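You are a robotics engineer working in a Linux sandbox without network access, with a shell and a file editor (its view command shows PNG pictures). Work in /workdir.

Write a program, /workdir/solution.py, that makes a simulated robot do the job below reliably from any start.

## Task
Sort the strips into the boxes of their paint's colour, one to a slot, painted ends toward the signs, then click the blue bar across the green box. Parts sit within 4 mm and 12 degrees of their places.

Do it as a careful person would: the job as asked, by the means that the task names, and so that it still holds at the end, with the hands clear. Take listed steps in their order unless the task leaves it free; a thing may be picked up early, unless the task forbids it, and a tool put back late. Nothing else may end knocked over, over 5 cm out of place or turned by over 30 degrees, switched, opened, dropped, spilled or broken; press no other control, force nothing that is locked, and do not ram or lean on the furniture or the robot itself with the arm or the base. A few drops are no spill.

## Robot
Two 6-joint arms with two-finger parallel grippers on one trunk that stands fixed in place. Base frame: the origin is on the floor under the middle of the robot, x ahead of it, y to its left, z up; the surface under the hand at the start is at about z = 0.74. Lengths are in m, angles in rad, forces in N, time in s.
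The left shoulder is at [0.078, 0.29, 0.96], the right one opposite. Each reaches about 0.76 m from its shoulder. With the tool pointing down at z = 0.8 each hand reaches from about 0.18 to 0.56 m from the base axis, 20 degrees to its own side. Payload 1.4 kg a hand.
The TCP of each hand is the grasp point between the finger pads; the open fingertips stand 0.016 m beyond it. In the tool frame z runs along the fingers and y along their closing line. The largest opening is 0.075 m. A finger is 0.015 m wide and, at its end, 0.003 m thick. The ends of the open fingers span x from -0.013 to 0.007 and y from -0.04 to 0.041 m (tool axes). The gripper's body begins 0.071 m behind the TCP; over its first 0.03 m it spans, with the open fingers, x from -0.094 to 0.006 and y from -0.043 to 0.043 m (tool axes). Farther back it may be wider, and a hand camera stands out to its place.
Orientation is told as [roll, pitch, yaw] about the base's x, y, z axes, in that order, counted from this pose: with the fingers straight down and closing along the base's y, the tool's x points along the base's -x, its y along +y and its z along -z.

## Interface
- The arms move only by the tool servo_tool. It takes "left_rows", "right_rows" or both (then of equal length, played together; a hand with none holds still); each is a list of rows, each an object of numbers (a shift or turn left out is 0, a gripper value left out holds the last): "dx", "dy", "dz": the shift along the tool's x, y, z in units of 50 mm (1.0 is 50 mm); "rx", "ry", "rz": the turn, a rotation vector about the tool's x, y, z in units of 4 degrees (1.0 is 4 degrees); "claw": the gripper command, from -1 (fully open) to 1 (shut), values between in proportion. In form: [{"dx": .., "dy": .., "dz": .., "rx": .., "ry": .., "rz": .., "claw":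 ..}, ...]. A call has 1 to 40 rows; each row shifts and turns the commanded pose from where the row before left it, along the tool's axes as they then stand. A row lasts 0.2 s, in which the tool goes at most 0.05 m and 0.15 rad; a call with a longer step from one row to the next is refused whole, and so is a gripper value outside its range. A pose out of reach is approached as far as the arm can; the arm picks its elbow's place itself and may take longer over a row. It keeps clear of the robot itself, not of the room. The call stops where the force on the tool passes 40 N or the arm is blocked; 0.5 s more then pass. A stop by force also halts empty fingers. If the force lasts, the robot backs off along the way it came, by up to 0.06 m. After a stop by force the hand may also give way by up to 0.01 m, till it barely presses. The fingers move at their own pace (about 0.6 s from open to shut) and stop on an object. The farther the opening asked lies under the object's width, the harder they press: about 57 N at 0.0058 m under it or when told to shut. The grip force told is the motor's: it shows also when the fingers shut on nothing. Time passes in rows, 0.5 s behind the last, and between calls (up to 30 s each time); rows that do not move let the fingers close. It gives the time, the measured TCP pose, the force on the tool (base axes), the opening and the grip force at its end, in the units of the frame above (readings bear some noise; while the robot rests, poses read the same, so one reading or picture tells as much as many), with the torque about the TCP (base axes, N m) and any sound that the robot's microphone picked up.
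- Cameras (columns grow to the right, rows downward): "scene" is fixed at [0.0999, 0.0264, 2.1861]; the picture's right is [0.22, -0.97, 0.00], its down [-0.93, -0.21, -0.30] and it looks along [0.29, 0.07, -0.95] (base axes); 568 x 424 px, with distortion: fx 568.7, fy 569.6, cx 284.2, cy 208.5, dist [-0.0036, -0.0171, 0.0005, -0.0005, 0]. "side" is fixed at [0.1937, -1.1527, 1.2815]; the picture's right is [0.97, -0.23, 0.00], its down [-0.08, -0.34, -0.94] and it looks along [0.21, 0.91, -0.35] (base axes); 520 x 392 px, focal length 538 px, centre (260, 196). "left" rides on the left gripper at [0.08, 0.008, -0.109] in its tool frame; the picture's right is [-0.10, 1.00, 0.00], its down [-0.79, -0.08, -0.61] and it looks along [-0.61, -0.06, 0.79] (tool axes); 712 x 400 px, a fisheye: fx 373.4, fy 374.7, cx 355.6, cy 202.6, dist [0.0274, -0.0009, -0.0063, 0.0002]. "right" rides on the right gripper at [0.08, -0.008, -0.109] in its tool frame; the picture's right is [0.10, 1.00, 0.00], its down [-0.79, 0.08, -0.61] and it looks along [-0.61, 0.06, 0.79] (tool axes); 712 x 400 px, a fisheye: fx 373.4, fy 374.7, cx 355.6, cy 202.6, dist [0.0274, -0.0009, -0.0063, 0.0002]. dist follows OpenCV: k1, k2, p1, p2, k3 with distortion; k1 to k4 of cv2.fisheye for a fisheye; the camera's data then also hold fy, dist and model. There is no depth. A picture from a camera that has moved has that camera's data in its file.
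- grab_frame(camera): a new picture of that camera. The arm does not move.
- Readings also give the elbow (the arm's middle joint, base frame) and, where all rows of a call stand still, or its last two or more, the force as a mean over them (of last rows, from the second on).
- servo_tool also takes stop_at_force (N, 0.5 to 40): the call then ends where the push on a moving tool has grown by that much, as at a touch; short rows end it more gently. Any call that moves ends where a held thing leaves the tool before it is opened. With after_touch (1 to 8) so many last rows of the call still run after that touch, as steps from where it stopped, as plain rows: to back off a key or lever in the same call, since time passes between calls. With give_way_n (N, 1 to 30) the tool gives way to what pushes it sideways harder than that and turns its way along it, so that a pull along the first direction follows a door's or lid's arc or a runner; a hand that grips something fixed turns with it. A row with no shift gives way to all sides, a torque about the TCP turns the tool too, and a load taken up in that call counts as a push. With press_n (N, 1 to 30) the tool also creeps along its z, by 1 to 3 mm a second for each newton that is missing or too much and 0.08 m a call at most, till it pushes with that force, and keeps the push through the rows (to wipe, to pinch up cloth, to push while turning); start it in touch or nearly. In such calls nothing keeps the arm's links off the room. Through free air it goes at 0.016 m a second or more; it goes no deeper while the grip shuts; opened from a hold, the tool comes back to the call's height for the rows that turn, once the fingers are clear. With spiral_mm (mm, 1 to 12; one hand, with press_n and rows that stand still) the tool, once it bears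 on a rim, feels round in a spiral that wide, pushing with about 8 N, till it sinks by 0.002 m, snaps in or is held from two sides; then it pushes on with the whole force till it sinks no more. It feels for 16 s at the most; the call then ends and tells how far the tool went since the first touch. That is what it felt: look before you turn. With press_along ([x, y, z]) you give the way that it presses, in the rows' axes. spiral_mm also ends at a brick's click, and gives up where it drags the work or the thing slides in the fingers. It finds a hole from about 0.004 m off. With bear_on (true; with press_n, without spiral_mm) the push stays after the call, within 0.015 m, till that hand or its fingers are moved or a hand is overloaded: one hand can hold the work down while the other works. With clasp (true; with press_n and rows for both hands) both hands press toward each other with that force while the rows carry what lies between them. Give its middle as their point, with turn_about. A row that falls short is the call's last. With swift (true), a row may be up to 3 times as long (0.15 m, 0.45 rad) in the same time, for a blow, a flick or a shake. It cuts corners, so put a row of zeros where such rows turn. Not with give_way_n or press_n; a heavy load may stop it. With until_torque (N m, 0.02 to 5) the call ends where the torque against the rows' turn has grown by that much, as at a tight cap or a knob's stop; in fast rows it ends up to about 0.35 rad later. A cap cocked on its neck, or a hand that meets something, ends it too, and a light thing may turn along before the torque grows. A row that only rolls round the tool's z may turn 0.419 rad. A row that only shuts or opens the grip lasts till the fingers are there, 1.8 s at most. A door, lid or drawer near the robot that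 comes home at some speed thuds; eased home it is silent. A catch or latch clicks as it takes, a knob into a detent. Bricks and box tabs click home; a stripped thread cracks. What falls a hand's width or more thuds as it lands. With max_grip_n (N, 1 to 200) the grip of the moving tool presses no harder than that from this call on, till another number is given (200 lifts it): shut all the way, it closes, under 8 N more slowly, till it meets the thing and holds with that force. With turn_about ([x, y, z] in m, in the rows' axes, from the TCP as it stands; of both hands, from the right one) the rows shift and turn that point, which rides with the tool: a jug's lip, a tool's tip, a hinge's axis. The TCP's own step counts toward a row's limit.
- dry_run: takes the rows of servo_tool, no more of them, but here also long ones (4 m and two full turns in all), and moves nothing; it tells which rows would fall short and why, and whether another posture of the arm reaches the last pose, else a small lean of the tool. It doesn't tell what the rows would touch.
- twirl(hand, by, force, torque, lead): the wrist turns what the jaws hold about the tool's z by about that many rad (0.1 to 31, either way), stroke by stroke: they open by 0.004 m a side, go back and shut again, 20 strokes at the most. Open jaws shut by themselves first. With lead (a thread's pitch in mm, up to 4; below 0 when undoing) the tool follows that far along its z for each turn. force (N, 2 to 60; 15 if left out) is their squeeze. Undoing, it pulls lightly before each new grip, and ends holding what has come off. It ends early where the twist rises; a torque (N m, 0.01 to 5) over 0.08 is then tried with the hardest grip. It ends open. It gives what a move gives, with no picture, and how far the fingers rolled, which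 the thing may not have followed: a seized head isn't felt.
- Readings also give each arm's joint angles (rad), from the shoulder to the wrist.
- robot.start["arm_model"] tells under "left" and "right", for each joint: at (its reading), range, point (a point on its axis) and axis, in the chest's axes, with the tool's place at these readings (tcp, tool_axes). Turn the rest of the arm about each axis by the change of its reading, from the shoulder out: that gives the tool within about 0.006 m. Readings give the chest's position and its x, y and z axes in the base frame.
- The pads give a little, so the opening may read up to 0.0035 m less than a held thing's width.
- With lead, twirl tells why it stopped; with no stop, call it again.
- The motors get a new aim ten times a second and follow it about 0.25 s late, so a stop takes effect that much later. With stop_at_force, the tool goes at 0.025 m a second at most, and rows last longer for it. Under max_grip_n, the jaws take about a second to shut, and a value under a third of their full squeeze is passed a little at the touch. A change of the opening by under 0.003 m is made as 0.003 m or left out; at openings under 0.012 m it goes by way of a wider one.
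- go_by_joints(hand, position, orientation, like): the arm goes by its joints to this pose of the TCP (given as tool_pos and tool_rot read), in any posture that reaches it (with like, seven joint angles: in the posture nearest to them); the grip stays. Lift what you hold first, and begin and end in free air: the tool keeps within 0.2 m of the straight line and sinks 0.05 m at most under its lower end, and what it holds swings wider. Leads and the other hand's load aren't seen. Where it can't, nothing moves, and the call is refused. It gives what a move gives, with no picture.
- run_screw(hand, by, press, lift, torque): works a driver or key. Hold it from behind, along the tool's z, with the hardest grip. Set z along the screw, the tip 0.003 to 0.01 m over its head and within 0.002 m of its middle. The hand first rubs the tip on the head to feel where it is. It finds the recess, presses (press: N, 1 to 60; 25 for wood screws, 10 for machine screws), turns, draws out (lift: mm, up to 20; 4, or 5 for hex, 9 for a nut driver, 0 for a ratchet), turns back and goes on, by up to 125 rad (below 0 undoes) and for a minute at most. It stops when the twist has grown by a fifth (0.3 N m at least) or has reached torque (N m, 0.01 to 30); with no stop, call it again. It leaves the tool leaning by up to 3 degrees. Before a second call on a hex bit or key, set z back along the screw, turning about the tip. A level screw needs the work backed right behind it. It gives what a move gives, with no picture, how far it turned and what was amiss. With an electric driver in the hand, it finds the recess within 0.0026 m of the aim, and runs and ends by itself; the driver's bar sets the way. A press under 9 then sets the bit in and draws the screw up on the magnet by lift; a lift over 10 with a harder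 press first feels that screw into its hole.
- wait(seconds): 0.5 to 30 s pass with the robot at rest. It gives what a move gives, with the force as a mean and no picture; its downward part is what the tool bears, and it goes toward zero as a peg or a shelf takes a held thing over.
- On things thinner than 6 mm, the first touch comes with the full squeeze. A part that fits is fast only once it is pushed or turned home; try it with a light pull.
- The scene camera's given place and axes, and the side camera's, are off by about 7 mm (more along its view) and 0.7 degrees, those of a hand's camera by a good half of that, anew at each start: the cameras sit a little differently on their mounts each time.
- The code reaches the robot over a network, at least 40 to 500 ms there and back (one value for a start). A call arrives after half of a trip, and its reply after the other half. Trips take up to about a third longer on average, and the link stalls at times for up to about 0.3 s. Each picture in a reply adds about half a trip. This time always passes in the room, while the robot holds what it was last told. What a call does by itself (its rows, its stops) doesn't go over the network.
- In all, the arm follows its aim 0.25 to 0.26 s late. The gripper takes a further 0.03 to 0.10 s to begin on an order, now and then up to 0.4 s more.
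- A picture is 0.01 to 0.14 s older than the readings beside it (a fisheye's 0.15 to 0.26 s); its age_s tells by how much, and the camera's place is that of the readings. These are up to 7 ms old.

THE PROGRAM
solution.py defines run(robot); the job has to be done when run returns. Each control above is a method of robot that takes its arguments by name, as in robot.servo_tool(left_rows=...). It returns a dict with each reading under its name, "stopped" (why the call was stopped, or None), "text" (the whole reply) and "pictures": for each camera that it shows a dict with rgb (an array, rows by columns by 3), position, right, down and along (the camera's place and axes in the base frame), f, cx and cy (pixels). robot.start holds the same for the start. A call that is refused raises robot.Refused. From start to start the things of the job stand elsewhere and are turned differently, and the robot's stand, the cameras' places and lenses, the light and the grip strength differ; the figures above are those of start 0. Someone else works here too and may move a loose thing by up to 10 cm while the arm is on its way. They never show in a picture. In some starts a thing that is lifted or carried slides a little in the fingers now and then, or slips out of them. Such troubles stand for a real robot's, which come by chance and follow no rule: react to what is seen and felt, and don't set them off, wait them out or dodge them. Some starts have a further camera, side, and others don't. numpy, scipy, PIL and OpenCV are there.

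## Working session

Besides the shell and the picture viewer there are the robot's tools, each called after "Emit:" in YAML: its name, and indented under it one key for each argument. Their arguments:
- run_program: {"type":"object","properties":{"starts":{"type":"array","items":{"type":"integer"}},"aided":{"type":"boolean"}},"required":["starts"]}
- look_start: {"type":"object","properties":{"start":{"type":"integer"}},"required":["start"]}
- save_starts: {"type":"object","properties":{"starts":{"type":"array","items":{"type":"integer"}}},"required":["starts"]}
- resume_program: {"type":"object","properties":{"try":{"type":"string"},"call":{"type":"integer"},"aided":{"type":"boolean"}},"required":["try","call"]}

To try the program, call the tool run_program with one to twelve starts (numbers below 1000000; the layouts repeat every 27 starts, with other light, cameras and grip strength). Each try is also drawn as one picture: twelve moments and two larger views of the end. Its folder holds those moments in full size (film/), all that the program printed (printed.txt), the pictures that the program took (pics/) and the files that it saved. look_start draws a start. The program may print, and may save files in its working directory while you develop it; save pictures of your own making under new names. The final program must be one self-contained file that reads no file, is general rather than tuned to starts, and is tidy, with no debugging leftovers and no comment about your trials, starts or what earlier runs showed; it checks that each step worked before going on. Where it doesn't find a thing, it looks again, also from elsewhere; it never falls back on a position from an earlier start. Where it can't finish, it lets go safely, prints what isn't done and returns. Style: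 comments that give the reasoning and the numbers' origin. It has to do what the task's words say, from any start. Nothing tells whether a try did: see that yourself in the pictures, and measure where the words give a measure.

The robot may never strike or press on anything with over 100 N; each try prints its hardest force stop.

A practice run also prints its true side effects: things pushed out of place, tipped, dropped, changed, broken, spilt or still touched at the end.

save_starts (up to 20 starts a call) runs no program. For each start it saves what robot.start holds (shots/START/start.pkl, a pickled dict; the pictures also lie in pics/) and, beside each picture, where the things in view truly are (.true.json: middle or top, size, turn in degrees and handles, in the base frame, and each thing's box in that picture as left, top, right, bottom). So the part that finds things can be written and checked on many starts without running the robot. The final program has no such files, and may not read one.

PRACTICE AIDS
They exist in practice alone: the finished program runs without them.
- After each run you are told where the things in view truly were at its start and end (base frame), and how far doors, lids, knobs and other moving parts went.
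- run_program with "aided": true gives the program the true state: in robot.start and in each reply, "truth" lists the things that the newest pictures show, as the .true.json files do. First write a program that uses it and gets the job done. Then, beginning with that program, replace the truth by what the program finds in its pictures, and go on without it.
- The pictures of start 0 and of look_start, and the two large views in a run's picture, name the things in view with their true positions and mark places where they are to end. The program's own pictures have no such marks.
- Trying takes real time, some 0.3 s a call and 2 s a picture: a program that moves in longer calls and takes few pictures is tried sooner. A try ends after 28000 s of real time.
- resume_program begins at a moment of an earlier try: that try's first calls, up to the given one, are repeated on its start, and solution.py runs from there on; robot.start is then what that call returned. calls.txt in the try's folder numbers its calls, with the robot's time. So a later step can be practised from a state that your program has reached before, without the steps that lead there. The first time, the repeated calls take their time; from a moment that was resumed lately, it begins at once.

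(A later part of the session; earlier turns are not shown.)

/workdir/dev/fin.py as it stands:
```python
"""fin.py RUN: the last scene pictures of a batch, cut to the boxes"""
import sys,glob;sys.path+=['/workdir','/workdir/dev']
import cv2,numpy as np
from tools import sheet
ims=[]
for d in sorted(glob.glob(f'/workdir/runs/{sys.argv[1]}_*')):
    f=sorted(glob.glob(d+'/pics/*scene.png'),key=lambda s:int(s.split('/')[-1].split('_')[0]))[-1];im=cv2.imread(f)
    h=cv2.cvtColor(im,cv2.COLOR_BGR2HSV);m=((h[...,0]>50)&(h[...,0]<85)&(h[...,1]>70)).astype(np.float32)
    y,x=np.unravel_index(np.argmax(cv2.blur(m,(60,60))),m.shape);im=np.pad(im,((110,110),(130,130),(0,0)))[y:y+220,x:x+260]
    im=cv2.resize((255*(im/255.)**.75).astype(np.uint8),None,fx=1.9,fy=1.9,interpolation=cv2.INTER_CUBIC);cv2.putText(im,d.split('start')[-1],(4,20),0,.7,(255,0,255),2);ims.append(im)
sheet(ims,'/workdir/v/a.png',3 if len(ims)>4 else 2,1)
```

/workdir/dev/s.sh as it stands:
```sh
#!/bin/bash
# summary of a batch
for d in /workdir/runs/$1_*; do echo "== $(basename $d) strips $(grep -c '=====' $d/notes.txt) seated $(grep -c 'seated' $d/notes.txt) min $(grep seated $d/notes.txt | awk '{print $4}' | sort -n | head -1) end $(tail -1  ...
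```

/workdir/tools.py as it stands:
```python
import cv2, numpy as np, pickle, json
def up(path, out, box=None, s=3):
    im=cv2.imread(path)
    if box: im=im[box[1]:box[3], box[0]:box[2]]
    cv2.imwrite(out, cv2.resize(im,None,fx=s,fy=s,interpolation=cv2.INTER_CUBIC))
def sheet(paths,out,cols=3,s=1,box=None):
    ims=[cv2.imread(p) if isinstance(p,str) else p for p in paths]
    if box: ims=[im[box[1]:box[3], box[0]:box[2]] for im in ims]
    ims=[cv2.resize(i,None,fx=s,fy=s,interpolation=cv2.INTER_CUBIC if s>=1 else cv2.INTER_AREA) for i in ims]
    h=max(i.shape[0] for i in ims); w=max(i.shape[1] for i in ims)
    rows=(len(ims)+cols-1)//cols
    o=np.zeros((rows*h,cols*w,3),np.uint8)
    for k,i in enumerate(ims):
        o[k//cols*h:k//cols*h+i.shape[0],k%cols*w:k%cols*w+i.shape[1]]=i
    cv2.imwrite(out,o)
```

Emit:
run_program:
  starts: [314,317,318,319,321,322,323,297,320]

```text
start 314: the program ran to its end; ended at 959 s after 596 calls; force stops 0; side effects: none; picture: runs/027_start314/film.png
truly, at the start (base frame, m): yellow-tipped strip middle [0.459, 0.393, 0.766], turned -111.0 degrees; green-tipped strip middle [0.451, 0.372, 0.766], turned -111.0 degrees; green-tipped strip middle [0.443, 0.351, 0.766], turned 69.0 degrees; yellow-tipped strip middle [0.435, 0.331, 0.766], turned -111.0 degrees; green-tipped strip middle [0.428, 0.31, 0.766], turned -111.0 degrees; yellow-tipped strip middle [0.42, 0.29, 0.766], turned 69.0 degrees; yellow-tipped strip middle [0.412, 0.269, 0.766], turned -111.0 degrees; green-tipped strip middle [0.404, 0.249, 0.766], turned -111.0 degrees; green-tipped strip middle [0.532, -0.331, 0.766], turned -105.0 degrees; red-tipped strip middle [0.526, -0.353, 0.766], turned 75.0 degrees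; green-tipped strip middle [0.52, -0.374, 0.766], turned -105.0 degrees; green-tipped strip middle [0.515, -0.395, 0.766], turned -105.0 degrees; red-tipped strip middle [0.509, -0.417, 0.766], turned -105.0 degrees; red-tipped strip middle [0.504, -0.438, 0.766], turned -105.0 degrees; green-tipped strip middle [0.498, -0.459, 0.766], turned 75.0 degrees; red-tipped strip middle [0.492, -0.48, 0.766], turned -105.0 degrees
truly, at the end (base frame, m): yellow-tipped strip middle [0.509, 0.136, 0.766], turned -90.0 degrees; green-tipped strip middle [0.51, 0.017, 0.766], turned -90.0 degrees; green-tipped strip middle [0.511, -0.05, 0.766], turned -90.0 degrees; yellow-tipped strip middle [0.509, 0.114, 0.766], turned -90.0 degrees; green-tipped strip middle [0.509, -0.005, 0.766], turned -90.0 degrees; yellow-tipped strip middle [0.511, 0.07, 0.766], turned -90.0 degrees; yellow-tipped strip middle [0.51, 0.091, 0.766], turned -90.0 degrees; green-tipped strip middle [0.509, -0.027, 0.766], turned -90.0 degrees; green-tipped strip middle [0.509, -0.137, 0.766], turned -90.0 degrees; red-tipped strip middle [0.509, -0.19, 0.766], turned -90.0 degrees; green-tipped strip middle [0.511, -0.115, 0.766], turned -90.0 degrees; green-tipped strip middle [0.511, -0.093, 0.766], turned -90.0 degrees; red-tipped strip middle [0.511, -0.256, 0.766], turned -90.0 degrees; red-tipped strip middle [0.509, -0.234, 0.766], turned -90.0 degrees; green-tipped strip middle [0.511, -0.071, 0.766], turned -90.0 degrees; red-tipped strip middle [0.511, -0.212, 0.766], turned -90.0 degrees
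Done: 16 strips are in their slots and the bar has clicked in.

start 317: the program ran to its end; ended at 845 s after 592 calls; force stops 0; side effects: none; picture: runs/027_start317/film.png
truly, at the start (base frame, m): yellow-tipped strip middle [0.479, 0.391, 0.766], turned -93.0 degrees; green-tipped strip middle [0.478, 0.369, 0.766], turned -93.0 degrees; green-tipped strip middle [0.477, 0.347, 0.766], turned 87.0 degrees; yellow-tipped strip middle [0.476, 0.325, 0.766], turned -93.0 degrees; green-tipped strip middle [0.475, 0.303, 0.766], turned -93.0 degrees; yellow-tipped strip middle [0.474, 0.281, 0.766], turned 87.0 degrees; yellow-tipped strip middle [0.473, 0.259, 0.766], turned -93.0 degrees; green-tipped strip middle [0.472, 0.237, 0.766], turned -93.0 degrees; green-tipped strip middle [0.507, -0.297, 0.766], turned -109.0 degrees; red-tipped strip middle [0.5, -0.318, 0.766], turned 71.0 degrees; green-tipped strip middle [0.493, -0.339, 0.766], turned -109.0 degrees; green-tipped strip middle [0.486, -0.359, 0.766], turned -109.0 degrees; red-tipped strip middle [0.479, -0.38, 0.766], turned -109.0 degrees; red-tipped strip middle [0.471, -0.401, 0.766], turned -109.0 degrees; green-tipped strip middle [0.464, -0.422, 0.766], turned 71.0 degrees; red-tipped strip middle [0.457, -0.442, 0.766], turned -109.0 degrees
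truly, at the end (base frame, m): yellow-tipped strip middle [0.561, 0.186, 0.766], turned -90.0 degrees; green-tipped strip middle [0.56, 0.067, 0.766], turned -90.0 degrees; green-tipped strip middle [0.559, 0.001, 0.766], turned -90.0 degrees; yellow-tipped strip middle [0.561, 0.164, 0.766], turned -90.0 degrees; green-tipped strip middle [0.56, 0.045, 0.766], turned -90.0 degrees; yellow-tipped strip middle [0.56, 0.12, 0.766], turned -90.0 degrees; yellow-tipped strip middle [0.561, 0.142, 0.766], turned -90.0 degrees; green-tipped strip middle [0.56, 0.023, 0.766], turned -90.0 degrees; green-tipped strip middle [0.561, -0.087, 0.766], turned -90.0 degrees; red-tipped strip middle [0.56, -0.14, 0.766], turned -90.0 degrees; green-tipped strip middle [0.561, -0.065, 0.766], turned -90.0 degrees; green-tipped strip middle [0.56, -0.043, 0.766], turned -90.0 degrees; red-tipped strip middle [0.558, -0.206, 0.766], turned -90.0 degrees; red-tipped strip middle [0.561, -0.184, 0.766], turned -90.0 degrees; green-tipped strip middle [0.559, -0.021, 0.766], turned -90.0 degrees; red-tipped strip middle [0.56, -0.162, 0.766], turned -90.0 degrees
Done: 16 strips are in their slots and the bar has clicked in.

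start 318: the program ran to its end; ended at 934 s after 617 calls; force stops 0; side effects: none; picture: runs/027_start318/film.png
truly, at the start (base frame, m): yellow-tipped strip middle [0.455, 0.54, 0.766], turned -58.0 degrees; green-tipped strip middle [0.466, 0.521, 0.766], turned -58.0 degrees; green-tipped strip middle [0.478, 0.503, 0.766], turned 122.0 degrees; yellow-tipped strip middle [0.489, 0.484, 0.766], turned -58.0 degrees; green-tipped strip middle [0.501, 0.465, 0.766], turned -58.0 degrees; yellow-tipped strip middle [0.512, 0.447, 0.766], turned 122.0 degrees; yellow-tipped strip middle [0.524, 0.428, 0.766], turned -58.0 degrees; green-tipped strip middle [0.535, 0.409, 0.766], turned -58.0 degrees; green-tipped strip middle [0.455, -0.202, 0.766], turned -53.0 degrees; red-tipped strip middle [0.468, -0.22, 0.766], turned 127.0 degrees; green-tipped strip middle [0.481, -0.237, 0.766], turned -53.0 degrees; green-tipped strip middle [0.495, -0.255, 0.766], turned -53.0 degrees; red-tipped strip middle [0.508, -0.273, 0.766], turned -53.0 degrees; red-tipped strip middle [0.521, -0.29, 0.766], turned -53.0 degrees; green-tipped strip middle [0.534, -0.308, 0.766], turned 127.0 degrees; red-tipped strip middle [0.547, -0.325, 0.766], turned -53.0 degrees
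truly, at the end (base frame, m): yellow-tipped strip middle [0.511, 0.286, 0.766], turned -90.0 degrees; green-tipped strip middle [0.511, 0.167, 0.766], turned -90.0 degrees; green-tipped strip middle [0.51, 0.101, 0.766], turned -90.0 degrees; yellow-tipped strip middle [0.511, 0.264, 0.766], turned -90.0 degrees; green-tipped strip middle [0.51, 0.145, 0.766], turned -90.0 degrees; yellow-tipped strip middle [0.51, 0.22, 0.766], turned -90.0 degrees; yellow-tipped strip middle [0.51, 0.241, 0.766], turned -90.0 degrees; green-tipped strip middle [0.51, 0.123, 0.766], turned -90.0 degrees; green-tipped strip middle [0.51, 0.013, 0.766], turned -90.0 degrees; red-tipped strip middle [0.51, -0.04, 0.766], turned -90.0 degrees; green-tipped strip middle [0.51, 0.035, 0.766], turned -90.0 degrees; green-tipped strip middle [0.51, 0.057, 0.766], turned -90.0 degrees; red-tipped strip middle [0.511, -0.106, 0.766], turned -90.0 degrees; red-tipped strip middle [0.51, -0.084, 0.766], turned -90.0 degrees; green-tipped strip middle [0.511, 0.079, 0.766], turned -90.0 degrees; red-tipped strip middle [0.51, -0.062, 0.766], turned -90.0 degrees
Done: 16 strips are in their slots and the bar has clicked in.

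start 319: the program ran to its end; ended at 847 s after 615 calls; force stops 0; side effects: none; picture: runs/027_start319/film.png
truly, at the start (base frame, m): yellow-tipped strip middle [0.408, 0.544, 0.766], turned -83.0 degrees; green-tipped strip middle [0.411, 0.522, 0.766], turned -83.0 degrees; green-tipped strip middle [0.414, 0.5, 0.766], turned 97.0 degrees; yellow-tipped strip middle [0.417, 0.478, 0.766], turned -83.0 degrees; green-tipped strip middle [0.42, 0.456, 0.766], turned -83.0 degrees; yellow-tipped strip middle [0.422, 0.434, 0.766], turned 97.0 degrees; yellow-tipped strip middle [0.425, 0.413, 0.766], turned -83.0 degrees; green-tipped strip middle [0.428, 0.391, 0.766], turned -83.0 degrees; green-tipped strip middle [0.506, -0.182, 0.766], turned -86.0 degrees; red-tipped strip middle [0.507, -0.204, 0.766], turned 94.0 degrees; green-tipped strip middle [0.509, -0.226, 0.766], turned -86.0 degrees; green-tipped strip middle [0.511, -0.248, 0.766], turned -86.0 degrees; red-tipped strip middle [0.512, -0.27, 0.766], turned -86.0 degrees; red-tipped strip middle [0.514, -0.292, 0.766], turned -86.0 degrees; green-tipped strip middle [0.516, -0.314, 0.766], turned 94.0 degrees; red-tipped strip middle [0.517, -0.336, 0.766], turned -86.0 degrees
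truly, at the end (base frame, m): yellow-tipped strip middle [0.509, 0.286, 0.766], turned -90.0 degrees; green-tipped strip middle [0.509, 0.167, 0.766], turned -90.0 degrees; green-tipped strip middle [0.511, 0.101, 0.766], turned -90.0 degrees; yellow-tipped strip middle [0.511, 0.264, 0.766], turned -90.0 degrees; green-tipped strip middle [0.51, 0.145, 0.766], turned -90.0 degrees; yellow-tipped strip middle [0.51, 0.22, 0.766], turned -90.0 degrees; yellow-tipped strip middle [0.509, 0.242, 0.766], turned -90.0 degrees; green-tipped strip middle [0.509, 0.123, 0.766], turned -90.0 degrees; green-tipped strip middle [0.511, 0.013, 0.766], turned -90.0 degrees; red-tipped strip middle [0.511, -0.04, 0.766], turned -90.0 degrees; green-tipped strip middle [0.509, 0.035, 0.766], turned -90.0 degrees; green-tipped strip middle [0.509, 0.057, 0.766], turned -90.0 degrees; red-tipped strip middle [0.51, -0.106, 0.766], turned -90.0 degrees; red-tipped strip middle [0.511, -0.084, 0.766], turned -90.0 degrees; green-tipped strip middle [0.511, 0.079, 0.766], turned -90.0 degrees; red-tipped strip middle [0.511, -0.062, 0.766], turned -90.0 degrees
Done: 16 strips are in their slots and the bar has clicked in.

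start 321: the program ran to its end; ended at 1046 s after 605 calls; force stops 0; side effects: none; picture: runs/027_start321/film.png
truly, at the start (base frame, m): yellow-tipped strip middle [0.476, 0.41, 0.766], turned -101.0 degrees; green-tipped strip middle [0.472, 0.388, 0.766], turned -101.0 degrees; green-tipped strip middle [0.468, 0.367, 0.766], turned 79.0 degrees; yellow-tipped strip middle [0.464, 0.345, 0.766], turned -101.0 degrees; green-tipped strip middle [0.459, 0.324, 0.766], turned -101.0 degrees; yellow-tipped strip middle [0.455, 0.302, 0.766], turned 79.0 degrees; yellow-tipped strip middle [0.451, 0.28, 0.766], turned -101.0 degrees; green-tipped strip middle [0.447, 0.259, 0.766], turned -101.0 degrees; green-tipped strip middle [0.562, -0.289, 0.766], turned -77.0 degrees; red-tipped strip middle [0.567, -0.31, 0.766], turned 103.0 degrees; green-tipped strip middle [0.572, -0.331, 0.766], turned -77.0 degrees; green-tipped strip middle [0.578, -0.353, 0.766], turned -77.0 degrees; red-tipped strip middle [0.583, -0.374, 0.766], turned -77.0 degrees; red-tipped strip middle [0.588, -0.396, 0.766], turned -77.0 degrees; green-tipped strip middle [0.593, -0.417, 0.766], turned 103.0 degrees; red-tipped strip middle [0.598, -0.438, 0.766], turned -77.0 degrees
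truly, at the end (base frame, m): yellow-tipped strip middle [0.509, 0.186, 0.766], turned -90.0 degrees; green-tipped strip middle [0.51, 0.067, 0.766], turned -90.0 degrees; green-tipped strip middle [0.509, 0.001, 0.766], turned -90.0 degrees; yellow-tipped strip middle [0.51, 0.164, 0.766], turned -90.0 degrees; green-tipped strip middle [0.51, 0.045, 0.766], turned -90.0 degrees; yellow-tipped strip middle [0.509, 0.119, 0.766], turned -90.0 degrees; yellow-tipped strip middle [0.51, 0.142, 0.766], turned -90.0 degrees; green-tipped strip middle [0.51, 0.023, 0.766], turned -90.0 degrees; green-tipped strip middle [0.51, -0.087, 0.766], turned -90.0 degrees; red-tipped strip middle [0.511, -0.14, 0.766], turned -90.0 degrees; green-tipped strip middle [0.51, -0.065, 0.766], turned -90.0 degrees; green-tipped strip middle [0.51, -0.043, 0.766], turned -90.0 degrees; red-tipped strip middle [0.509, -0.206, 0.766], turned -90.0 degrees; red-tipped strip middle [0.511, -0.184, 0.766], turned -90.0 degrees; green-tipped strip middle [0.51, -0.021, 0.766], turned -90.0 degrees; red-tipped strip middle [0.511, -0.162, 0.766], turned -90.0 degrees
Done: 16 strips are in their slots and the bar has clicked in.

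start 322: the program ran to its end; ended at 1064 s after 656 calls; force stops 0; side effects: none; picture: runs/027_start322/film.png
truly, at the start (base frame, m): yellow-tipped strip middle [0.551, 0.519, 0.766], turned -102.0 degrees; green-tipped strip middle [0.546, 0.497, 0.766], turned -102.0 degrees; green-tipped strip middle [0.541, 0.476, 0.766], turned 78.0 degrees; yellow-tipped strip middle [0.537, 0.454, 0.766], turned -102.0 degrees; green-tipped strip middle [0.532, 0.433, 0.766], turned -102.0 degrees; yellow-tipped strip middle [0.527, 0.411, 0.766], turned 78.0 degrees; yellow-tipped strip middle [0.522, 0.39, 0.766], turned -102.0 degrees; green-tipped strip middle [0.518, 0.368, 0.766], turned -102.0 degrees; green-tipped strip middle [0.537, -0.221, 0.766], turned -86.0 degrees; red-tipped strip middle [0.539, -0.243, 0.766], turned 94.0 degrees; green-tipped strip middle [0.54, -0.265, 0.766], turned -86.0 degrees; green-tipped strip middle [0.542, -0.287, 0.766], turned -86.0 degrees; red-tipped strip middle [0.543, -0.309, 0.766], turned -86.0 degrees; red-tipped strip middle [0.545, -0.331, 0.766], turned -86.0 degrees; green-tipped strip middle [0.546, -0.353, 0.766], turned 94.0 degrees; red-tipped strip middle [0.548, -0.375, 0.766], turned -86.0 degrees
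truly, at the end (base frame, m): yellow-tipped strip middle [0.56, 0.286, 0.766], turned -90.0 degrees; green-tipped strip middle [0.559, 0.167, 0.766], turned -90.0 degrees; green-tipped strip middle [0.56, 0.101, 0.766], turned -90.0 degrees; yellow-tipped strip middle [0.56, 0.263, 0.766], turned -90.0 degrees; green-tipped strip middle [0.56, 0.144, 0.766], turned -90.0 degrees; yellow-tipped strip middle [0.56, 0.22, 0.766], turned -90.0 degrees; yellow-tipped strip middle [0.559, 0.242, 0.766], turned -90.0 degrees; green-tipped strip middle [0.561, 0.123, 0.766], turned -90.0 degrees; green-tipped strip middle [0.561, 0.013, 0.766], turned -90.0 degrees; red-tipped strip middle [0.559, -0.04, 0.766], turned -90.0 degrees; green-tipped strip middle [0.56, 0.035, 0.766], turned -90.0 degrees; green-tipped strip middle [0.56, 0.057, 0.766], turned -90.0 degrees; red-tipped strip middle [0.561, -0.106, 0.766], turned -90.0 degrees; red-tipped strip middle [0.56, -0.084, 0.766], turned -90.0 degrees; green-tipped strip middle [0.561, 0.078, 0.766], turned -90.0 degrees; red-tipped strip middle [0.561, -0.062, 0.766], turned -90.0 degrees
Done: 16 strips are in their slots and the bar has clicked in.

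start 323: the program ran to its end; ended at 876 s after 593 calls; force stops 0; side effects: none; picture: runs/027_start323/film.png
truly, at the start (base frame, m): yellow-tipped strip middle [0.454, 0.52, 0.766], turned -84.0 degrees; green-tipped strip middle [0.456, 0.498, 0.766], turned -84.0 degrees; green-tipped strip middle [0.458, 0.476, 0.766], turned 96.0 degrees; yellow-tipped strip middle [0.46, 0.454, 0.766], turned -84.0 degrees; green-tipped strip middle [0.463, 0.433, 0.766], turned -84.0 degrees; yellow-tipped strip middle [0.465, 0.411, 0.766], turned 96.0 degrees; yellow-tipped strip middle [0.467, 0.389, 0.766], turned -84.0 degrees; green-tipped strip middle [0.469, 0.367, 0.766], turned -84.0 degrees; green-tipped strip middle [0.477, -0.19, 0.766], turned -92.0 degrees; red-tipped strip middle [0.476, -0.212, 0.766], turned 88.0 degrees; green-tipped strip middle [0.475, -0.234, 0.766], turned -92.0 degrees; green-tipped strip middle [0.474, -0.256, 0.766], turned -92.0 degrees; red-tipped strip middle [0.474, -0.278, 0.766], turned -92.0 degrees; red-tipped strip middle [0.473, -0.3, 0.766], turned -92.0 degrees; green-tipped strip middle [0.472, -0.322, 0.766], turned 88.0 degrees; red-tipped strip middle [0.471, -0.344, 0.766], turned -92.0 degrees
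truly, at the end (base frame, m): yellow-tipped strip middle [0.512, 0.286, 0.766], turned -90.0 degrees; green-tipped strip middle [0.51, 0.167, 0.766], turned -90.0 degrees; green-tipped strip middle [0.511, 0.101, 0.766], turned -90.0 degrees; yellow-tipped strip middle [0.509, 0.264, 0.766], turned -90.0 degrees; green-tipped strip middle [0.511, 0.145, 0.766], turned -90.0 degrees; yellow-tipped strip middle [0.511, 0.219, 0.766], turned -90.0 degrees; yellow-tipped strip middle [0.511, 0.242, 0.766], turned -90.0 degrees; green-tipped strip middle [0.511, 0.123, 0.766], turned -90.0 degrees; green-tipped strip middle [0.509, 0.013, 0.766], turned -90.0 degrees; red-tipped strip middle [0.509, -0.04, 0.766], turned -90.0 degrees; green-tipped strip middle [0.509, 0.035, 0.766], turned -90.0 degrees; green-tipped strip middle [0.51, 0.057, 0.766], turned -90.0 degrees; red-tipped strip middle [0.508, -0.106, 0.766], turned -90.0 degrees; red-tipped strip middle [0.51, -0.084, 0.766], turned -90.0 degrees; green-tipped strip middle [0.509, 0.079, 0.766], turned -90.0 degrees; red-tipped strip middle [0.51, -0.062, 0.766], turned -90.0 degrees
Done: 16 strips are in their slots and the bar has clicked in.

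start 297: the program ran to its end; ended at 797 s after 587 calls; force stops 0; side effects: none; picture: runs/027_start297/film.png
truly, at the start (base frame, m): yellow-tipped strip middle [0.5, 0.486, 0.766], turned -108.0 degrees; green-tipped strip middle [0.493, 0.465, 0.766], turned -108.0 degrees; green-tipped strip middle [0.486, 0.444, 0.766], turned 72.0 degrees; yellow-tipped strip middle [0.48, 0.423, 0.766], turned -108.0 degrees; green-tipped strip middle [0.473, 0.402, 0.766], turned -108.0 degrees; yellow-tipped strip middle [0.466, 0.381, 0.766], turned 72.0 degrees; yellow-tipped strip middle [0.459, 0.36, 0.766], turned -108.0 degrees; green-tipped strip middle [0.453, 0.339, 0.766], turned -108.0 degrees; green-tipped strip middle [0.389, -0.206, 0.766], turned -96.0 degrees; red-tipped strip middle [0.386, -0.227, 0.766], turned 84.0 degrees; green-tipped strip middle [0.384, -0.249, 0.766], turned -96.0 degrees; green-tipped strip middle [0.382, -0.271, 0.766], turned -96.0 degrees; red-tipped strip middle [0.38, -0.293, 0.766], turned -96.0 degrees; red-tipped strip middle [0.378, -0.315, 0.766], turned -96.0 degrees; green-tipped strip middle [0.376, -0.337, 0.766], turned 84.0 degrees; red-tipped strip middle [0.374, -0.359, 0.766], turned -96.0 degrees
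truly, at the end (base frame, m): yellow-tipped strip middle [0.511, 0.236, 0.766], turned -90.0 degrees; green-tipped strip middle [0.51, 0.117, 0.766], turned -90.0 degrees; green-tipped strip middle [0.511, 0.051, 0.766], turned -90.0 degrees; yellow-tipped strip middle [0.509, 0.214, 0.766], turned -90.0 degrees; green-tipped strip middle [0.51, 0.095, 0.766], turned -90.0 degrees; yellow-tipped strip middle [0.511, 0.17, 0.766], turned -90.0 degrees; yellow-tipped strip middle [0.511, 0.192, 0.766], turned -90.0 degrees; green-tipped strip middle [0.509, 0.073, 0.766], turned -90.0 degrees; green-tipped strip middle [0.51, -0.037, 0.766], turned -90.0 degrees; red-tipped strip middle [0.509, -0.09, 0.766], turned -90.0 degrees; green-tipped strip middle [0.511, -0.015, 0.766], turned -90.0 degrees; green-tipped strip middle [0.51, 0.007, 0.766], turned -90.0 degrees; red-tipped strip middle [0.511, -0.156, 0.766], turned -90.0 degrees; red-tipped strip middle [0.51, -0.134, 0.766], turned -90.0 degrees; green-tipped strip middle [0.51, 0.029, 0.766], turned -90.0 degrees; red-tipped strip middle [0.511, -0.112, 0.766], turned -90.0 degrees
Done: 16 strips are in their slots and the bar has clicked in.

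start 320: the program ran to its end; ended at 1074 s after 692 calls; force stops 0; side effects: none; picture: runs/027_start320/film.png
truly, at the start (base frame, m): yellow-tipped strip middle [0.545, 0.395, 0.766], turned -70.0 degrees; green-tipped strip middle [0.552, 0.374, 0.766], turned -70.0 degrees; green-tipped strip middle [0.56, 0.353, 0.766], turned 110.0 degrees; yellow-tipped strip middle [0.567, 0.333, 0.766], turned -70.0 degrees; green-tipped strip middle [0.575, 0.312, 0.766], turned -70.0 degrees; yellow-tipped strip middle [0.582, 0.291, 0.766], turned 110.0 degrees; yellow-tipped strip middle [0.59, 0.271, 0.766], turned -70.0 degrees; green-tipped strip middle [0.597, 0.25, 0.766], turned -70.0 degrees; green-tipped strip middle [0.595, -0.341, 0.766], turned -113.0 degrees; red-tipped strip middle [0.586, -0.361, 0.766], turned 67.0 degrees; green-tipped strip middle [0.577, -0.382, 0.766], turned -113.0 degrees; green-tipped strip middle [0.569, -0.402, 0.766], turned -113.0 degrees; red-tipped strip middle [0.56, -0.422, 0.766], turned -113.0 degrees; red-tipped strip middle [0.551, -0.442, 0.766], turned -113.0 degrees; green-tipped strip middle [0.542, -0.462, 0.766], turned 67.0 degrees; red-tipped strip middle [0.534, -0.483, 0.766], turned -113.0 degrees
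truly, at the end (base frame, m): yellow-tipped strip middle [0.612, 0.136, 0.766], turned -90.0 degrees; green-tipped strip middle [0.61, 0.016, 0.766], turned -90.0 degrees; green-tipped strip middle [0.61, -0.049, 0.766], turned -90.0 degrees; yellow-tipped strip middle [0.611, 0.114, 0.766], turned -90.0 degrees; green-tipped strip middle [0.61, -0.006, 0.766], turned -90.0 degrees; yellow-tipped strip middle [0.609, 0.07, 0.766], turned -90.0 degrees; yellow-tipped strip middle [0.611, 0.092, 0.766], turned -90.0 degrees; green-tipped strip middle [0.61, -0.027, 0.766], turned -90.0 degrees; green-tipped strip middle [0.608, -0.137, 0.766], turned -90.0 degrees; red-tipped strip middle [0.608, -0.19, 0.766], turned -90.0 degrees; green-tipped strip middle [0.611, -0.115, 0.766], turned -90.0 degrees; green-tipped strip middle [0.611, -0.093, 0.766], turned -90.0 degrees; red-tipped strip middle [0.611, -0.256, 0.766], turned -90.0 degrees; red-tipped strip middle [0.611, -0.234, 0.766], turned -90.0 degrees; green-tipped strip middle [0.61, -0.071, 0.766], turned -90.0 degrees; red-tipped strip middle [0.611, -0.212, 0.766], turned -90.0 degrees
Done: 16 strips are in their slots and the bar has clicked in.
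```

```bash
cd /workdir && dev/s.sh 027 && python dev/fin.py 027
```

```text
== 027_start297 strips 16 seated 16 min 0.96 end [158 790] press -11.1 [509.83  56.64 802.64] [-6.6  4.  22.8
[158 790] SOUND heard snap
== 027_start314 strips 16 seated 16 min 0.97 end [161 951] press -12.29 [506.67 -64.69 802.94] [-4.3 -3.1 22.
[161 951] SOUND heard snap
== 027_start317 strips 16 seated 16 min 0.99 end [158 837] press -12.97 [559.24 -15.53 801.51] [-6.1 -2.9 19.
[142 711] TROUBLE Moved('the bar is not where it was')
[158 837] SOUND heard snap
== 027_start318 strips 16 seated 16 min 0.94 end [166 927] press -12.87 [520.45  83.38 803.71] [-3.   1.3 24.
[154 797] TROUBLE Moved('the bar is not where it was')
[155 811] STOP None ["right hand out of reach, approached as far as the arm can: row 24 (row 24: the arm would meet the robot's bo
[155 811] TROUBLE Trouble('the right arm was stopped')
[159 839] STOP None ["right hand out of reach, approached as far as the arm can: row 5 (row 5: the arm would meet the robot's body
[159 839] TROUBLE Trouble('the right arm was stopped')
[166 927] SOUND heard snap
== 027_start319 strips 16 seated 16 min 0.95 end [170 840] press -11.4 [508.3   89.95 804.61] [-4.5  1.1 21.5
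[170 840] SOUND heard snap
== 027_start320 strips 16 seated 16 min 0.99 end [180 1065] press -14.09 [614.66 -50.14 801.04] [-8.7 -4.1 23
[54 282] TROUBLE Trouble('the strip has moved in the fingers')
[79 407] TROUBLE Trouble('the strip has moved in the fingers')
[180 1065] SOUND heard snap
== 027_start321 strips 16 seated 16 min 0.97 end [161 1037] press -13.48 [510.65  -8.68 802.44] [-2.   2.5 23
[110 653] TROUBLE Trouble('the strip has moved in the fingers')
[161 1037] SOUND heard snap
== 027_start322 strips 16 seated 16 min 1.0 end [177 1055] press -11.99 [565.44 104.04 802.51] [-4.1  1.  21
[177 1055] SOUND heard snap
== 027_start323 strips 16 seated 16 min 0.95 end [154 869] press -10.93 [505.85 108.57 803.31] [-3.1  1.8 22.
[110 566] TROUBLE Trouble('the strip has moved in the fingers')
[154 869] SOUND heard snap
```

View /workdir/v/a.png

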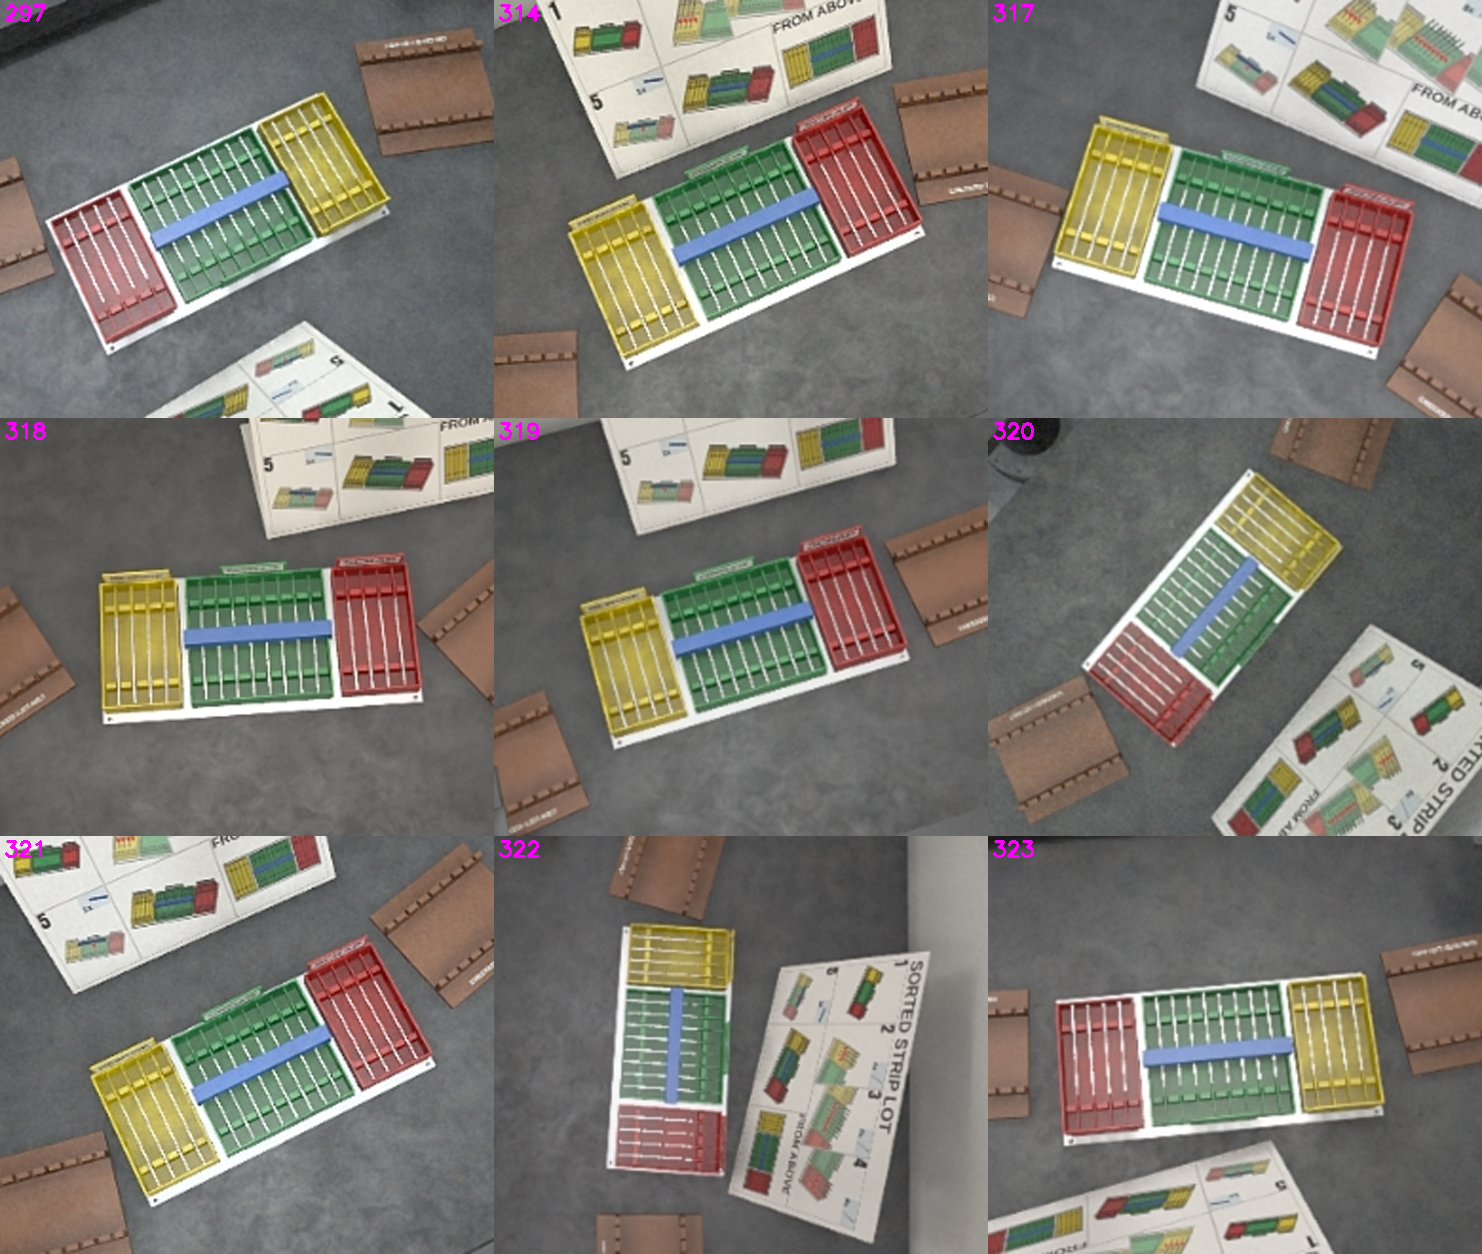

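```bash
cd /workdir && cat dev/n.sh; awk '/^\[14[5-9] /,0' runs/027_start318/notes.txt | grep -v -E 'press|steer' | cut -c1-260 | head -90
```

```text
#!/bin/bash
# n.sh RUN from-pattern [exclude]
sed -n "/$2/,\$p" /workdir/runs/$1/notes.txt | grep -v '^  ' | grep -Ev "${3:-^$}" | tr -s ' ' | sed 's/np.float64//g; s/\[ /[/g' | cut -c1-170
[145 727] boxes 0.87 [-1.28 -0.08 -0.77  2.7   1.1   1.85]
[145 727] seat [ 1.14 -0.29  0.66  1.14  0.09  1.08] [-2.8 -3.  -0.3]
[146 733] boxes 0.89 [ 1.38 -0.45  0.87 -1.91  0.63 -0.28]
[146 733] seated 1.0
[146 733] place plan left 40 22 0 0.4
[147 739] scene 0.89 [-21.61   1.1   -2.4   -0.01   0.    12.52]
[147 739] spot [813. 398. 740.] 18.0 0.78
[147 739] bar 0.78 1.0 [-5.11  0.01 -0.    0.    0.01  5.19] [808.14 396.43 756.  ]
[147 739] plan 56.13 ('left', array([ 88,  39, -36]), 27, np.float64(0.04))
[148 746] bar 0.88 0.93 [  8.57   8.52  -0.4    0.01 -21.17  -1.82] [813.6  407.21 755.59]
[148 746] at 20.0 [9.24 9.49 2.58 8.87 9.09 3.03]
[149 748] bar 0.9 0.93 [  8.34   9.64   0.49   0.01 -20.54  -2.52] [813.03 408.2  756.48]
[149 748] at 20.0 [0.91 0.8  0.61 0.95 0.7  0.57]
[150 750] bar 0.89 0.86 [  8.77   8.34  -0.28   0.   -18.28  -4.62] [813.85 407.1  755.72]
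[150 750] at 0 [0.07 1.22 1.58 0.34 0.93 1.89]
[151 754] bar 0.84 0.84 [  8.31   8.01  -2.25   0.01 -15.5   -2.94] [813.51 406.64 753.74]
[151 756] shut 26.5 50.4
[152 763] bar 0.87 0.89 [ 0.84  0.03 -0.08  8.55 -1.59  7.25] [681.77 391.73 837.87]
[152 763] free place [ 261.62 -188.48] -90.0 0.49
[152 778] stands [  9.77  -0.02   8.57 -23.63 -39.21  -7.76] [-2.2  2.5  0.2]
[153 788] scene 0.89 [-21.66   1.06  -2.22  -0.01   0.    12.47]
[153 788] spot [ 267. -190.  740.] 90.0 0.86
[153 788] bar 0.9 0.82 [-0.58 -0.25 -0.   -0.   -0.   22.77] [ 267.25 -190.58  756.  ]
[154 797] bar 0.0 0.08 [ 1.15  0.25  0.73 -0.   -4.25  2.9 ] [ 267.52 -191.73  756.73]
[154 797] TROUBLE Moved('the bar is not where it was')
[155 804] scene 0.89 [-21.59   1.06  -2.42  -0.01   0.    12.59]
[155 804] spot [ 207. -226.  740.] 92.0 0.84
[155 804] bar 1.0 0.9 [-1.42 -1.03 -0.   -0.    0.   -9.37] [ 208.08 -227.39  756.  ]
[155 804] plan 26.62 ('right', array([45, 20, 21]), 14, np.float64(0.46))
[155 811] STOP None ["right hand out of reach, approached as far as the arm can: row 24 (row 24: the arm would meet the robot's body; short by 0.014 m and 0.0 rad)"]
[155 811] TEXT ["right hand out of reach, approached as far as the arm can: row 24 (row 24: the arm would meet the robot's body; short by 0.014 m and 0.0 rad)"]
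[155 811] TROUBLE Trouble('the right arm was stopped')
[156 818] scene 0.89 [-21.61   1.09  -2.38  -0.01   0.    12.47]
[156 818] spot [ 207. -226.  740.] 92.0 0.84
[156 818] bar 0.94 0.91 [-1.51 -1.08 -0.   -0.    0.   -9.35] [ 208.13 -227.47  756.  ]
[156 818] plan 29.7 ('right', array([30, 30, 21]), 14, np.float64(0.45))
[157 826] bar 0.96 0.96 [  3.65  -0.64  -0.13  -0.   -12.58 -14.04] [ 208.68 -223.8   755.87]
[157 826] at 20.0 [4.33 0.58 0.82 4.   0.04 1.39]
[158 828] bar 0.9 0.94 [  0.84   0.1   -0.87   0.   -15.17 -22.38] [ 208.01 -226.63  755.13]
[158 828] at 0 [1.83 1.27 0.44 1.97 0.76 0.22]
[159 833] bar 0.89 0.91 [  0.82   0.34  -1.09   0.01 -14.18 -20.7 ] [ 207.77 -226.66  754.91]
[159 835] shut 25.4 50.5
[159 839] STOP None ["right hand out of reach, approached as far as the arm can: row 5 (row 5: the arm would meet the robot's body; short by 0.004 m and 0.0 rad)"]
[159 839] TEXT ["right hand out of reach, approached as far as the arm can: row 5 (row 5: the arm would meet the robot's body; short by 0.004 m and 0.0 rad)"]
[159 839] TROUBLE Trouble('the right arm was stopped')
[159 839] free place [322.11 234.32] 60.0 0.32
[159 851] stands [-5.87 19.49  2.67 22.5   2.66 23.23] [2.4 1.3 6.2]
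[160 863] scene 0.89 [-21.64   1.09  -2.29  -0.01   0.    12.49]
[160 863] spot [303. 230. 740.] 64.0 0.87
[160 863] bar 0.95 0.93 [  0.58   0.12  -0.01  -0.     0.   -28.6 ] [303.14 230.57 755.99]
[161 872] bar 0.98 0.97 [-2.55  1.34 -2.05  0.   21.83 16.87] [300.77 228.94 753.94]
[161 872] at 20.0 [1.83 1.14 0.17 1.48 1.84 1.07]
[162 875] bar 0.96 0.94 [-2.45  1.11 -3.02  0.   16.93 12.91] [301.02 228.92 752.97]
[162 875] at 0 [0.77 0.51 1.25 0.66 0.76 0.97]
[162 877] shut 21.5 20.0
[163 889] bar 0.91 0.91 [ 0.19 -0.31  0.21 -5.51  3.86 -2.73] [522.59  87.17 818.57]
[163 889] boxes 0.85 [ 1.22  2.59  1.31 -5.04  2.35  3.17]
[163 889] off [-1.03  0.28 28.28 -1.6  -1.82 43.3 ] [-0.9 -0.1  0.1]
[164 891] bar 0.91 0.89 [-0.1   0.15  0.17 12.11  0.8   0.49] [525.01  90.67 811.46]
[164 891] boxes 0.85 [ 0.46 -0.53 -0.61 -2.84  0.13  2.09]
[164 891] off [-5.05  1.33 21.29 -5.69  1.01 37.52] [-3.6  1.2 -1. ]
[165 895] bar 0.89 0.87 [-0.2  -0.03  0.01 -0.2   1.44  0.6 ] [523.87  88.34 791.86]
[165 895] boxes 0.85 [-0.44  0.57  0.53  1.44 -0.7  -1.06]
[165 895] off [-2.66  0.44  0.42 -3.42  0.86 17.98] [0.  0.6 0.1]
[166 911] boxes 0.9 [-1.1  -1.4  -1.32  4.9  -0.46 -2.72]
[166 911] bar 0.96 0.97 [ 1.13  0.33  0.02  5.33 -6.09 -1.63] [522.28  82.35 781.51]
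[166 911] lies [ 1.13  0.5  -0.6   1.12  0.16  0.64]
[166 927] SOUND heard snap
[166 927] TEXT ['heard: snap']
```

```bash
cd /workdir && awk '/^\[14[0-9] /,0' runs/026_start310/notes.txt | grep -v -E 'press|steer' | cut -c1-200 | head -60; echo; awk '/^\[14[7-9] /,0' runs/026_start326/notes.txt | grep -v -E 'press|steer' | cut -c1-200 | head -50
```

```text
[140 820] boxes 0.86 [-1.11 -0.47 -1.37 -0.32  3.69  1.36]
[140 820] seat [ 1.84  0.16  0.36  1.84 -0.12  1.09] [-3.3 -2.1  0.6]
[141 826] boxes 0.88 [-0.17 -0.22  0.68 -0.59 -0.95  0.97]
[141 826] seated 1.0
[141 826] place plan left 40 22 0 0.3
[142 833] scene 0.86 [ 3.52 -2.47 -2.28 -0.01  0.02 -5.85]
[142 833] spot [732. 422. 740.] 140.0 0.59
[142 833] bar 0.72 0.78 [-1.01  1.26  0.01 -0.    0.01 10.71] [731.96 420.38 756.01]
[142 833] plan 29.33 ('left', array([88, 39, 12]), 36, np.float64(0.07))
[143 841] bar 0.89 0.92 [-7.99  2.86  0.31  0.01 -5.04 -7.54] [727.6  427.66 756.32]
[143 841] at 20.0 [8.85 1.77 0.01 8.98 1.65 0.15]
[144 843] bar 0.85 0.93 [-6.88  2.65  0.63 -0.   -5.24 -8.84] [728.32 426.8  756.63]
[144 843] at 20.0 [1.87 0.17 0.06 1.89 0.05 0.08]
[145 847] bar 0.79 0.89 [-6.32  2.84 -0.28  0.   -6.42 -8.09] [728.88 426.59 755.72]
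[145 847] at 0 [0.64 1.12 0.53 0.64 1.   0.53]
[145 849] shut 22.4 34.2
[146 857] bar 0.94 0.9 [  0.5   -0.16  -0.36 -48.06   9.25  -1.5 ] [603.17 390.09 846.98]
[146 857] free place [ 278.91 -144.51] -90.0 0.71
[146 864] STOP stopped in row 21 (left hand): the held thing left the tool; the commanded pose is now the measured one []
[146 864] TEXT ['stopped in row 21 (left hand): the held thing left the tool; the commanded pose is now the measured one']
[146 864] TROUBLE Dropped('the left hand is empty')
[147 871] scene 0.86 [ 3.44 -2.42 -2.08 -0.01  0.02 -5.9 ]
[147 871] spot [ 273. -142.  740.] 92.0 0.84
[147 871] bar 0.86 0.99 [ 2.57  0.38 -0.   -0.   -0.01  1.35] [ 272.53 -139.44  756.  ]
[148 879] bar 0.97 0.97 [  3.75  -1.27   4.76   0.   -20.47  -7.97] [ 271.4  -143.24  760.76]
[148 879] at 20.0 [2.53 1.5  4.58 2.14 1.12 5.52]
[149 882] bar 0.91 0.85 [  4.    -1.53   3.7   -0.   -24.23  -6.54] [ 271.15 -143.5   759.7 ]
[149 882] at 0 [1.17 0.73 1.45 1.16 0.71 1.47]
[149 885] shut 21.7 21.3
[150 894] bar 0.92 0.94 [  0.35  -0.11   0.63 -13.71   2.43  -0.55] [517.69  38.72 821.17]
[150 894] boxes 0.74 [-0.01  0.93  0.73 -8.37  9.99  1.19]
[150 894] off [-0.93 -1.45 30.48 -1.41 -2.09 44.51] [ 0.9 -0.2  0.8]
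[151 896] bar 0.95 0.94 [ -0.02  -0.07   0.02 -12.49   0.02  -0.67] [517.89  41.8  812.47]
[151 896] boxes 0.73 [ 0.17  1.11 -0.21  3.55  0.98 -0.86]
[151 896] off [-3.12 -1.62 20.25 -3.88 -1.88 37.84] [ 4.4 -0.9 -0.8]
[152 900] bar 0.84 0.86 [ -0.56   0.08   0.48 -15.86   1.73  -0.61] [519.6   42.59 792.88]
[152 900] boxes 0.75 [ 0.11 -0.66  0.21 -2.41 -2.9  -1.36]
[152 900] off [-4.72  0.19  0.8  -5.42  0.08 17.76] [ 0.2 -0.2  0.5]
[153 918] boxes 0.79 [-1.01  0.53 -0.93  6.09 -5.83  3.87]
[153 918] bar 0.95 0.95 [ 0.84  0.46  1.   14.24  1.39  0.4 ] [518.62  36.87 783.75]
[153 918] lies [0.84 0.42 1.14 0.84 0.5  0.86]
[153 935] SOUND heard snap
[153 935] TEXT ['heard: snap']

[147 853] bar 0.91 0.83 [  0.96  13.29   0.08   0.    -0.21 -47.07] [742.36 368.53 756.08]
[147 853] at 0 [0.81 0.45 1.42 0.74 0.63 1.26]
[148 857] bar 0.75 0.92 [ -2.36  12.38  -1.32  -0.    -6.36 -50.11] [740.18 371.2  754.68]
[148 860] shut 26.4 50.4
[149 868] bar 0.86 0.86 [  0.33   0.36  -0.9  -30.86   0.42 -11.75] [608.09 350.16 842.97]
[149 868] free place [337.5  -99.63] -90.0 0.63
[149 884] stands [  3.66   2.73   0.44  15.12 -14.81  -3.18] [-0.8  2.3  1.4]
[150 895] scene 0.88 [-20.91  11.07  15.86  -0.01   0.02 -31.7 ]
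[150 895] spot [ 345. -106.  740.] 90.0 0.8
[150 895] bar 0.92 0.95 [ 1.72  1.02 -0.01  0.   -0.   -5.8 ] [ 343.98 -104.28  755.99]
[151 903] bar 0.92 0.94 [ -1.48  -3.37   2.64   0.   -17.38  -0.21] [ 340.62 -102.78  758.63]
[151 903] at 20.0 [1.36 2.7  5.2  1.68 2.64 5.98]
[152 905] bar 0.98 0.99 [ -1.4   -3.31   2.25  -0.   -17.2    1.38] [ 340.69 -102.86  758.24]
[152 905] at 20.0 [0.58 0.66 2.47 0.51 0.8  2.65]
[153 908] bar 0.89 0.88 [ -0.93  -2.85   2.12  -0.01 -20.25   2.91] [ 341.14 -103.34  758.11]
[153 908] at 0 [1.   1.07 1.07 1.01 1.14 1.05]
[153 910] shut 21.5 29.3
[153 915] STOP stopped in row 5 (left hand): the held thing left the tool; the commanded pose is now the measured one []
[153 915] TEXT ['stopped in row 5 (left hand): the held thing left the tool; the commanded pose is now the measured one']
[153 915] TROUBLE Dropped('the left hand is empty')
[154 921] scene 0.88 [-20.89  11.05  15.88  -0.01   0.01 -31.59]
[154 921] spot [ 351. -103.  740.] 90.0 0.8
[154 921] bar 0.96 0.95 [-0.1  -0.24 -0.01  0.   -0.   11.51] [ 351.24 -103.1   755.99]
[155 929] bar 0.94 0.99 [ -0.91  -3.12   2.38  -0.   -18.3   -0.52] [ 348.11 -102.22  758.37]
[155 929] at 20.0 [0.63 2.3  2.31 0.95 2.31 3.08]
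[156 931] bar 0.88 0.86 [ -0.77  -2.94   1.88  -0.01 -19.74   2.51] [ 348.29 -102.36  757.87]
[156 931] at 0 [0.58 0.12 0.2  0.51 0.06 0.38]
[156 934] shut 21.5 24.3
[157 942] bar 0.9 0.92 [ -0.32  -0.17  -0.03 -20.56   3.6   -3.67] [516.58  55.29 819.53]
[157 942] boxes 0.75 [-1.14  2.9   0.07  3.85 18.1  -1.72]
[157 942] off [-1.16 -0.43 28.42 -1.89 -0.81 45.63] [ 1.7 -0.1  0.7]
[158 945] bar 0.85 0.91 [ -0.65  -0.02  -1.68 -15.05  34.8   -4.4 ] [516.53  58.03 810.62]
[158 945] boxes 0.75 [ 0.63  0.18 -0.26 -0.15 -1.63 -0.58]
[158 945] off [-4.   -0.3  22.9  -4.3  -1.73 33.89] [ 2.7 -1.4 -1.4]
[159 949] bar 0.81 0.91 [-0.13  0.01 -0.06 -9.09  2.06  0.19] [518.14  57.33 791.44]
[159 949] boxes 0.76 [ 0.13  0.28 -0.15 -0.64 -1.51  1.13]
[159 949] off [-2.88  0.28  0.95 -3.58  1.21 17.81] [0.  0.5 0.9]
[160 967] boxes 0.78 [-1.63 -1.82 -0.52 -2.13 -6.73  3.46]
[160 967] bar 0.94 0.95 [ 0.61  0.4   1.09 12.39 -1.39  0.52] [515.97  51.63 782.7 ]
[160 967] lies [0.61 0.35 0.95 0.61 0.45 1.23]
[160 985] SOUND heard snap
[160 985] TEXT ['heard: snap']
```

```bash
cd /workdir && awk '/^\[5[0-9] /,/^\[6[2-9] /' runs/026_start306/notes.txt | grep -v -E 'press|steer' | tr -s ' ' | cut -c1-200 | head -70; grep -l 'spot strip' runs/*/notes.txt
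```

```text
[50 304] paint 131.54
[50 304] standing 1.0 0 0 [ -2.57 2.12 -1.88 0.04 -13.59 0.14]
[50 304] at 0 [3.21 0.79 1.52 3.18 0.72 1.44]
[51 306] paint 131.22
[51 306] standing 0.96 0 0 [ 4.82 1.39 -4.67 0.05 -15.86 1.16]
[51 306] at 0 [7.8 1.14 2.14 7.74 0.9 1.96]
[52 308] paint 124.5
[52 308] standing 1.0 0 0 [ -1.22 1.69 -2.61 0.09 -21.29 1.04]
[52 308] at 0 [5.73 0.17 1.94 5.83 0.32 2.2 ]
[53 310] paint 118.05
[53 310] standing 0.88 -30 9 [ -23.82 0.57 -2.34 0.03 -108.37 13.71]
[53 310] at 0 [22.45 1.77 2.89 23.89 1.32 0.38]
[54 312] paint 116.96
[54 312] touched 0.72 [-17.43 2.14 1.19 0.22 -91.02 8.48]
[54 312] touched 0.76 [-14.6 2.13 1.17 0.3 -60.74 4.77]
[54 312] touched 0.69 [ -4.66 2.12 1.22 0.29 -86.3 7.91]
[54 312] TROUBLE Moved('the strip is not between the fingers')
[55 319] scene 0.86 [ 12.41 1.3 10.8 0.06 -0.04 -34.51]
[55 319] spot strip [339. 339.] 106.0 0.43
[55 319] paint 2.65
[56 329] paint -26.46
[56 329] standing 0.94 -30 9 [ 30.96 -0.15 2.57 22.97 -0.01 3126.59]
[56 329] at 18.0 [32.4 0.1 3.33 32.63 0.33 2.68]
[57 331] paint -120.31
[57 331] standing 0.98 0 0 [ 34.4 -0.03 1.91 20.29 -0. 3127.38]
[57 331] at 18.0 [3.74 0.07 1.63 3.75 0.1 1.64]
[58 333] paint -118.35
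[58 333] standing 0.98 0 0 [ 33.83 -0.35 2.21 19.68 -0.03 3125.24]
[58 333] at 0 [1.35 0.03 0.08 1.37 0. 0.15]
[59 341] paint -115.93
[59 341] touched 0.84 [ 34.55 -0.45 -1.05 -0.16 -13.47 -11.61]
[59 341] touched 0.84 [ 33.7 -0.34 -0.25 -0.11 -8.96 -12.1 ]
[59 341] touched 0.84 [ 33.76 -0.36 -0.38 -0.11 -9.07 -12.08]
[59 341] end -0.4 0.1
[59 343] free place [307.67 371.78] 105.0 0.25
[59 363] stands [-1.75 0.57 -0.58 2.92 7.69 -2.18] [0.3 0.5 4.2]
[60 379] paint 119.25
[60 379] standing 1.0 0 0 [ -4.32 -0.54 -1.77 0. -18.23 -5.77]
[60 379] at 18.0 [5.31 0.31 2.9 5.54 0.59 2.29]
[61 381] paint 118.61
[61 381] standing 1.0 0 0 [ -3.28 -0.83 -2.7 -0.02 -17.02 -4.78]
[61 381] at 0 [1.3 0.79 0.46 1.3 0.78 0.46]
[62 382] paint 119.64
runs/026_start306/notes.txt
```

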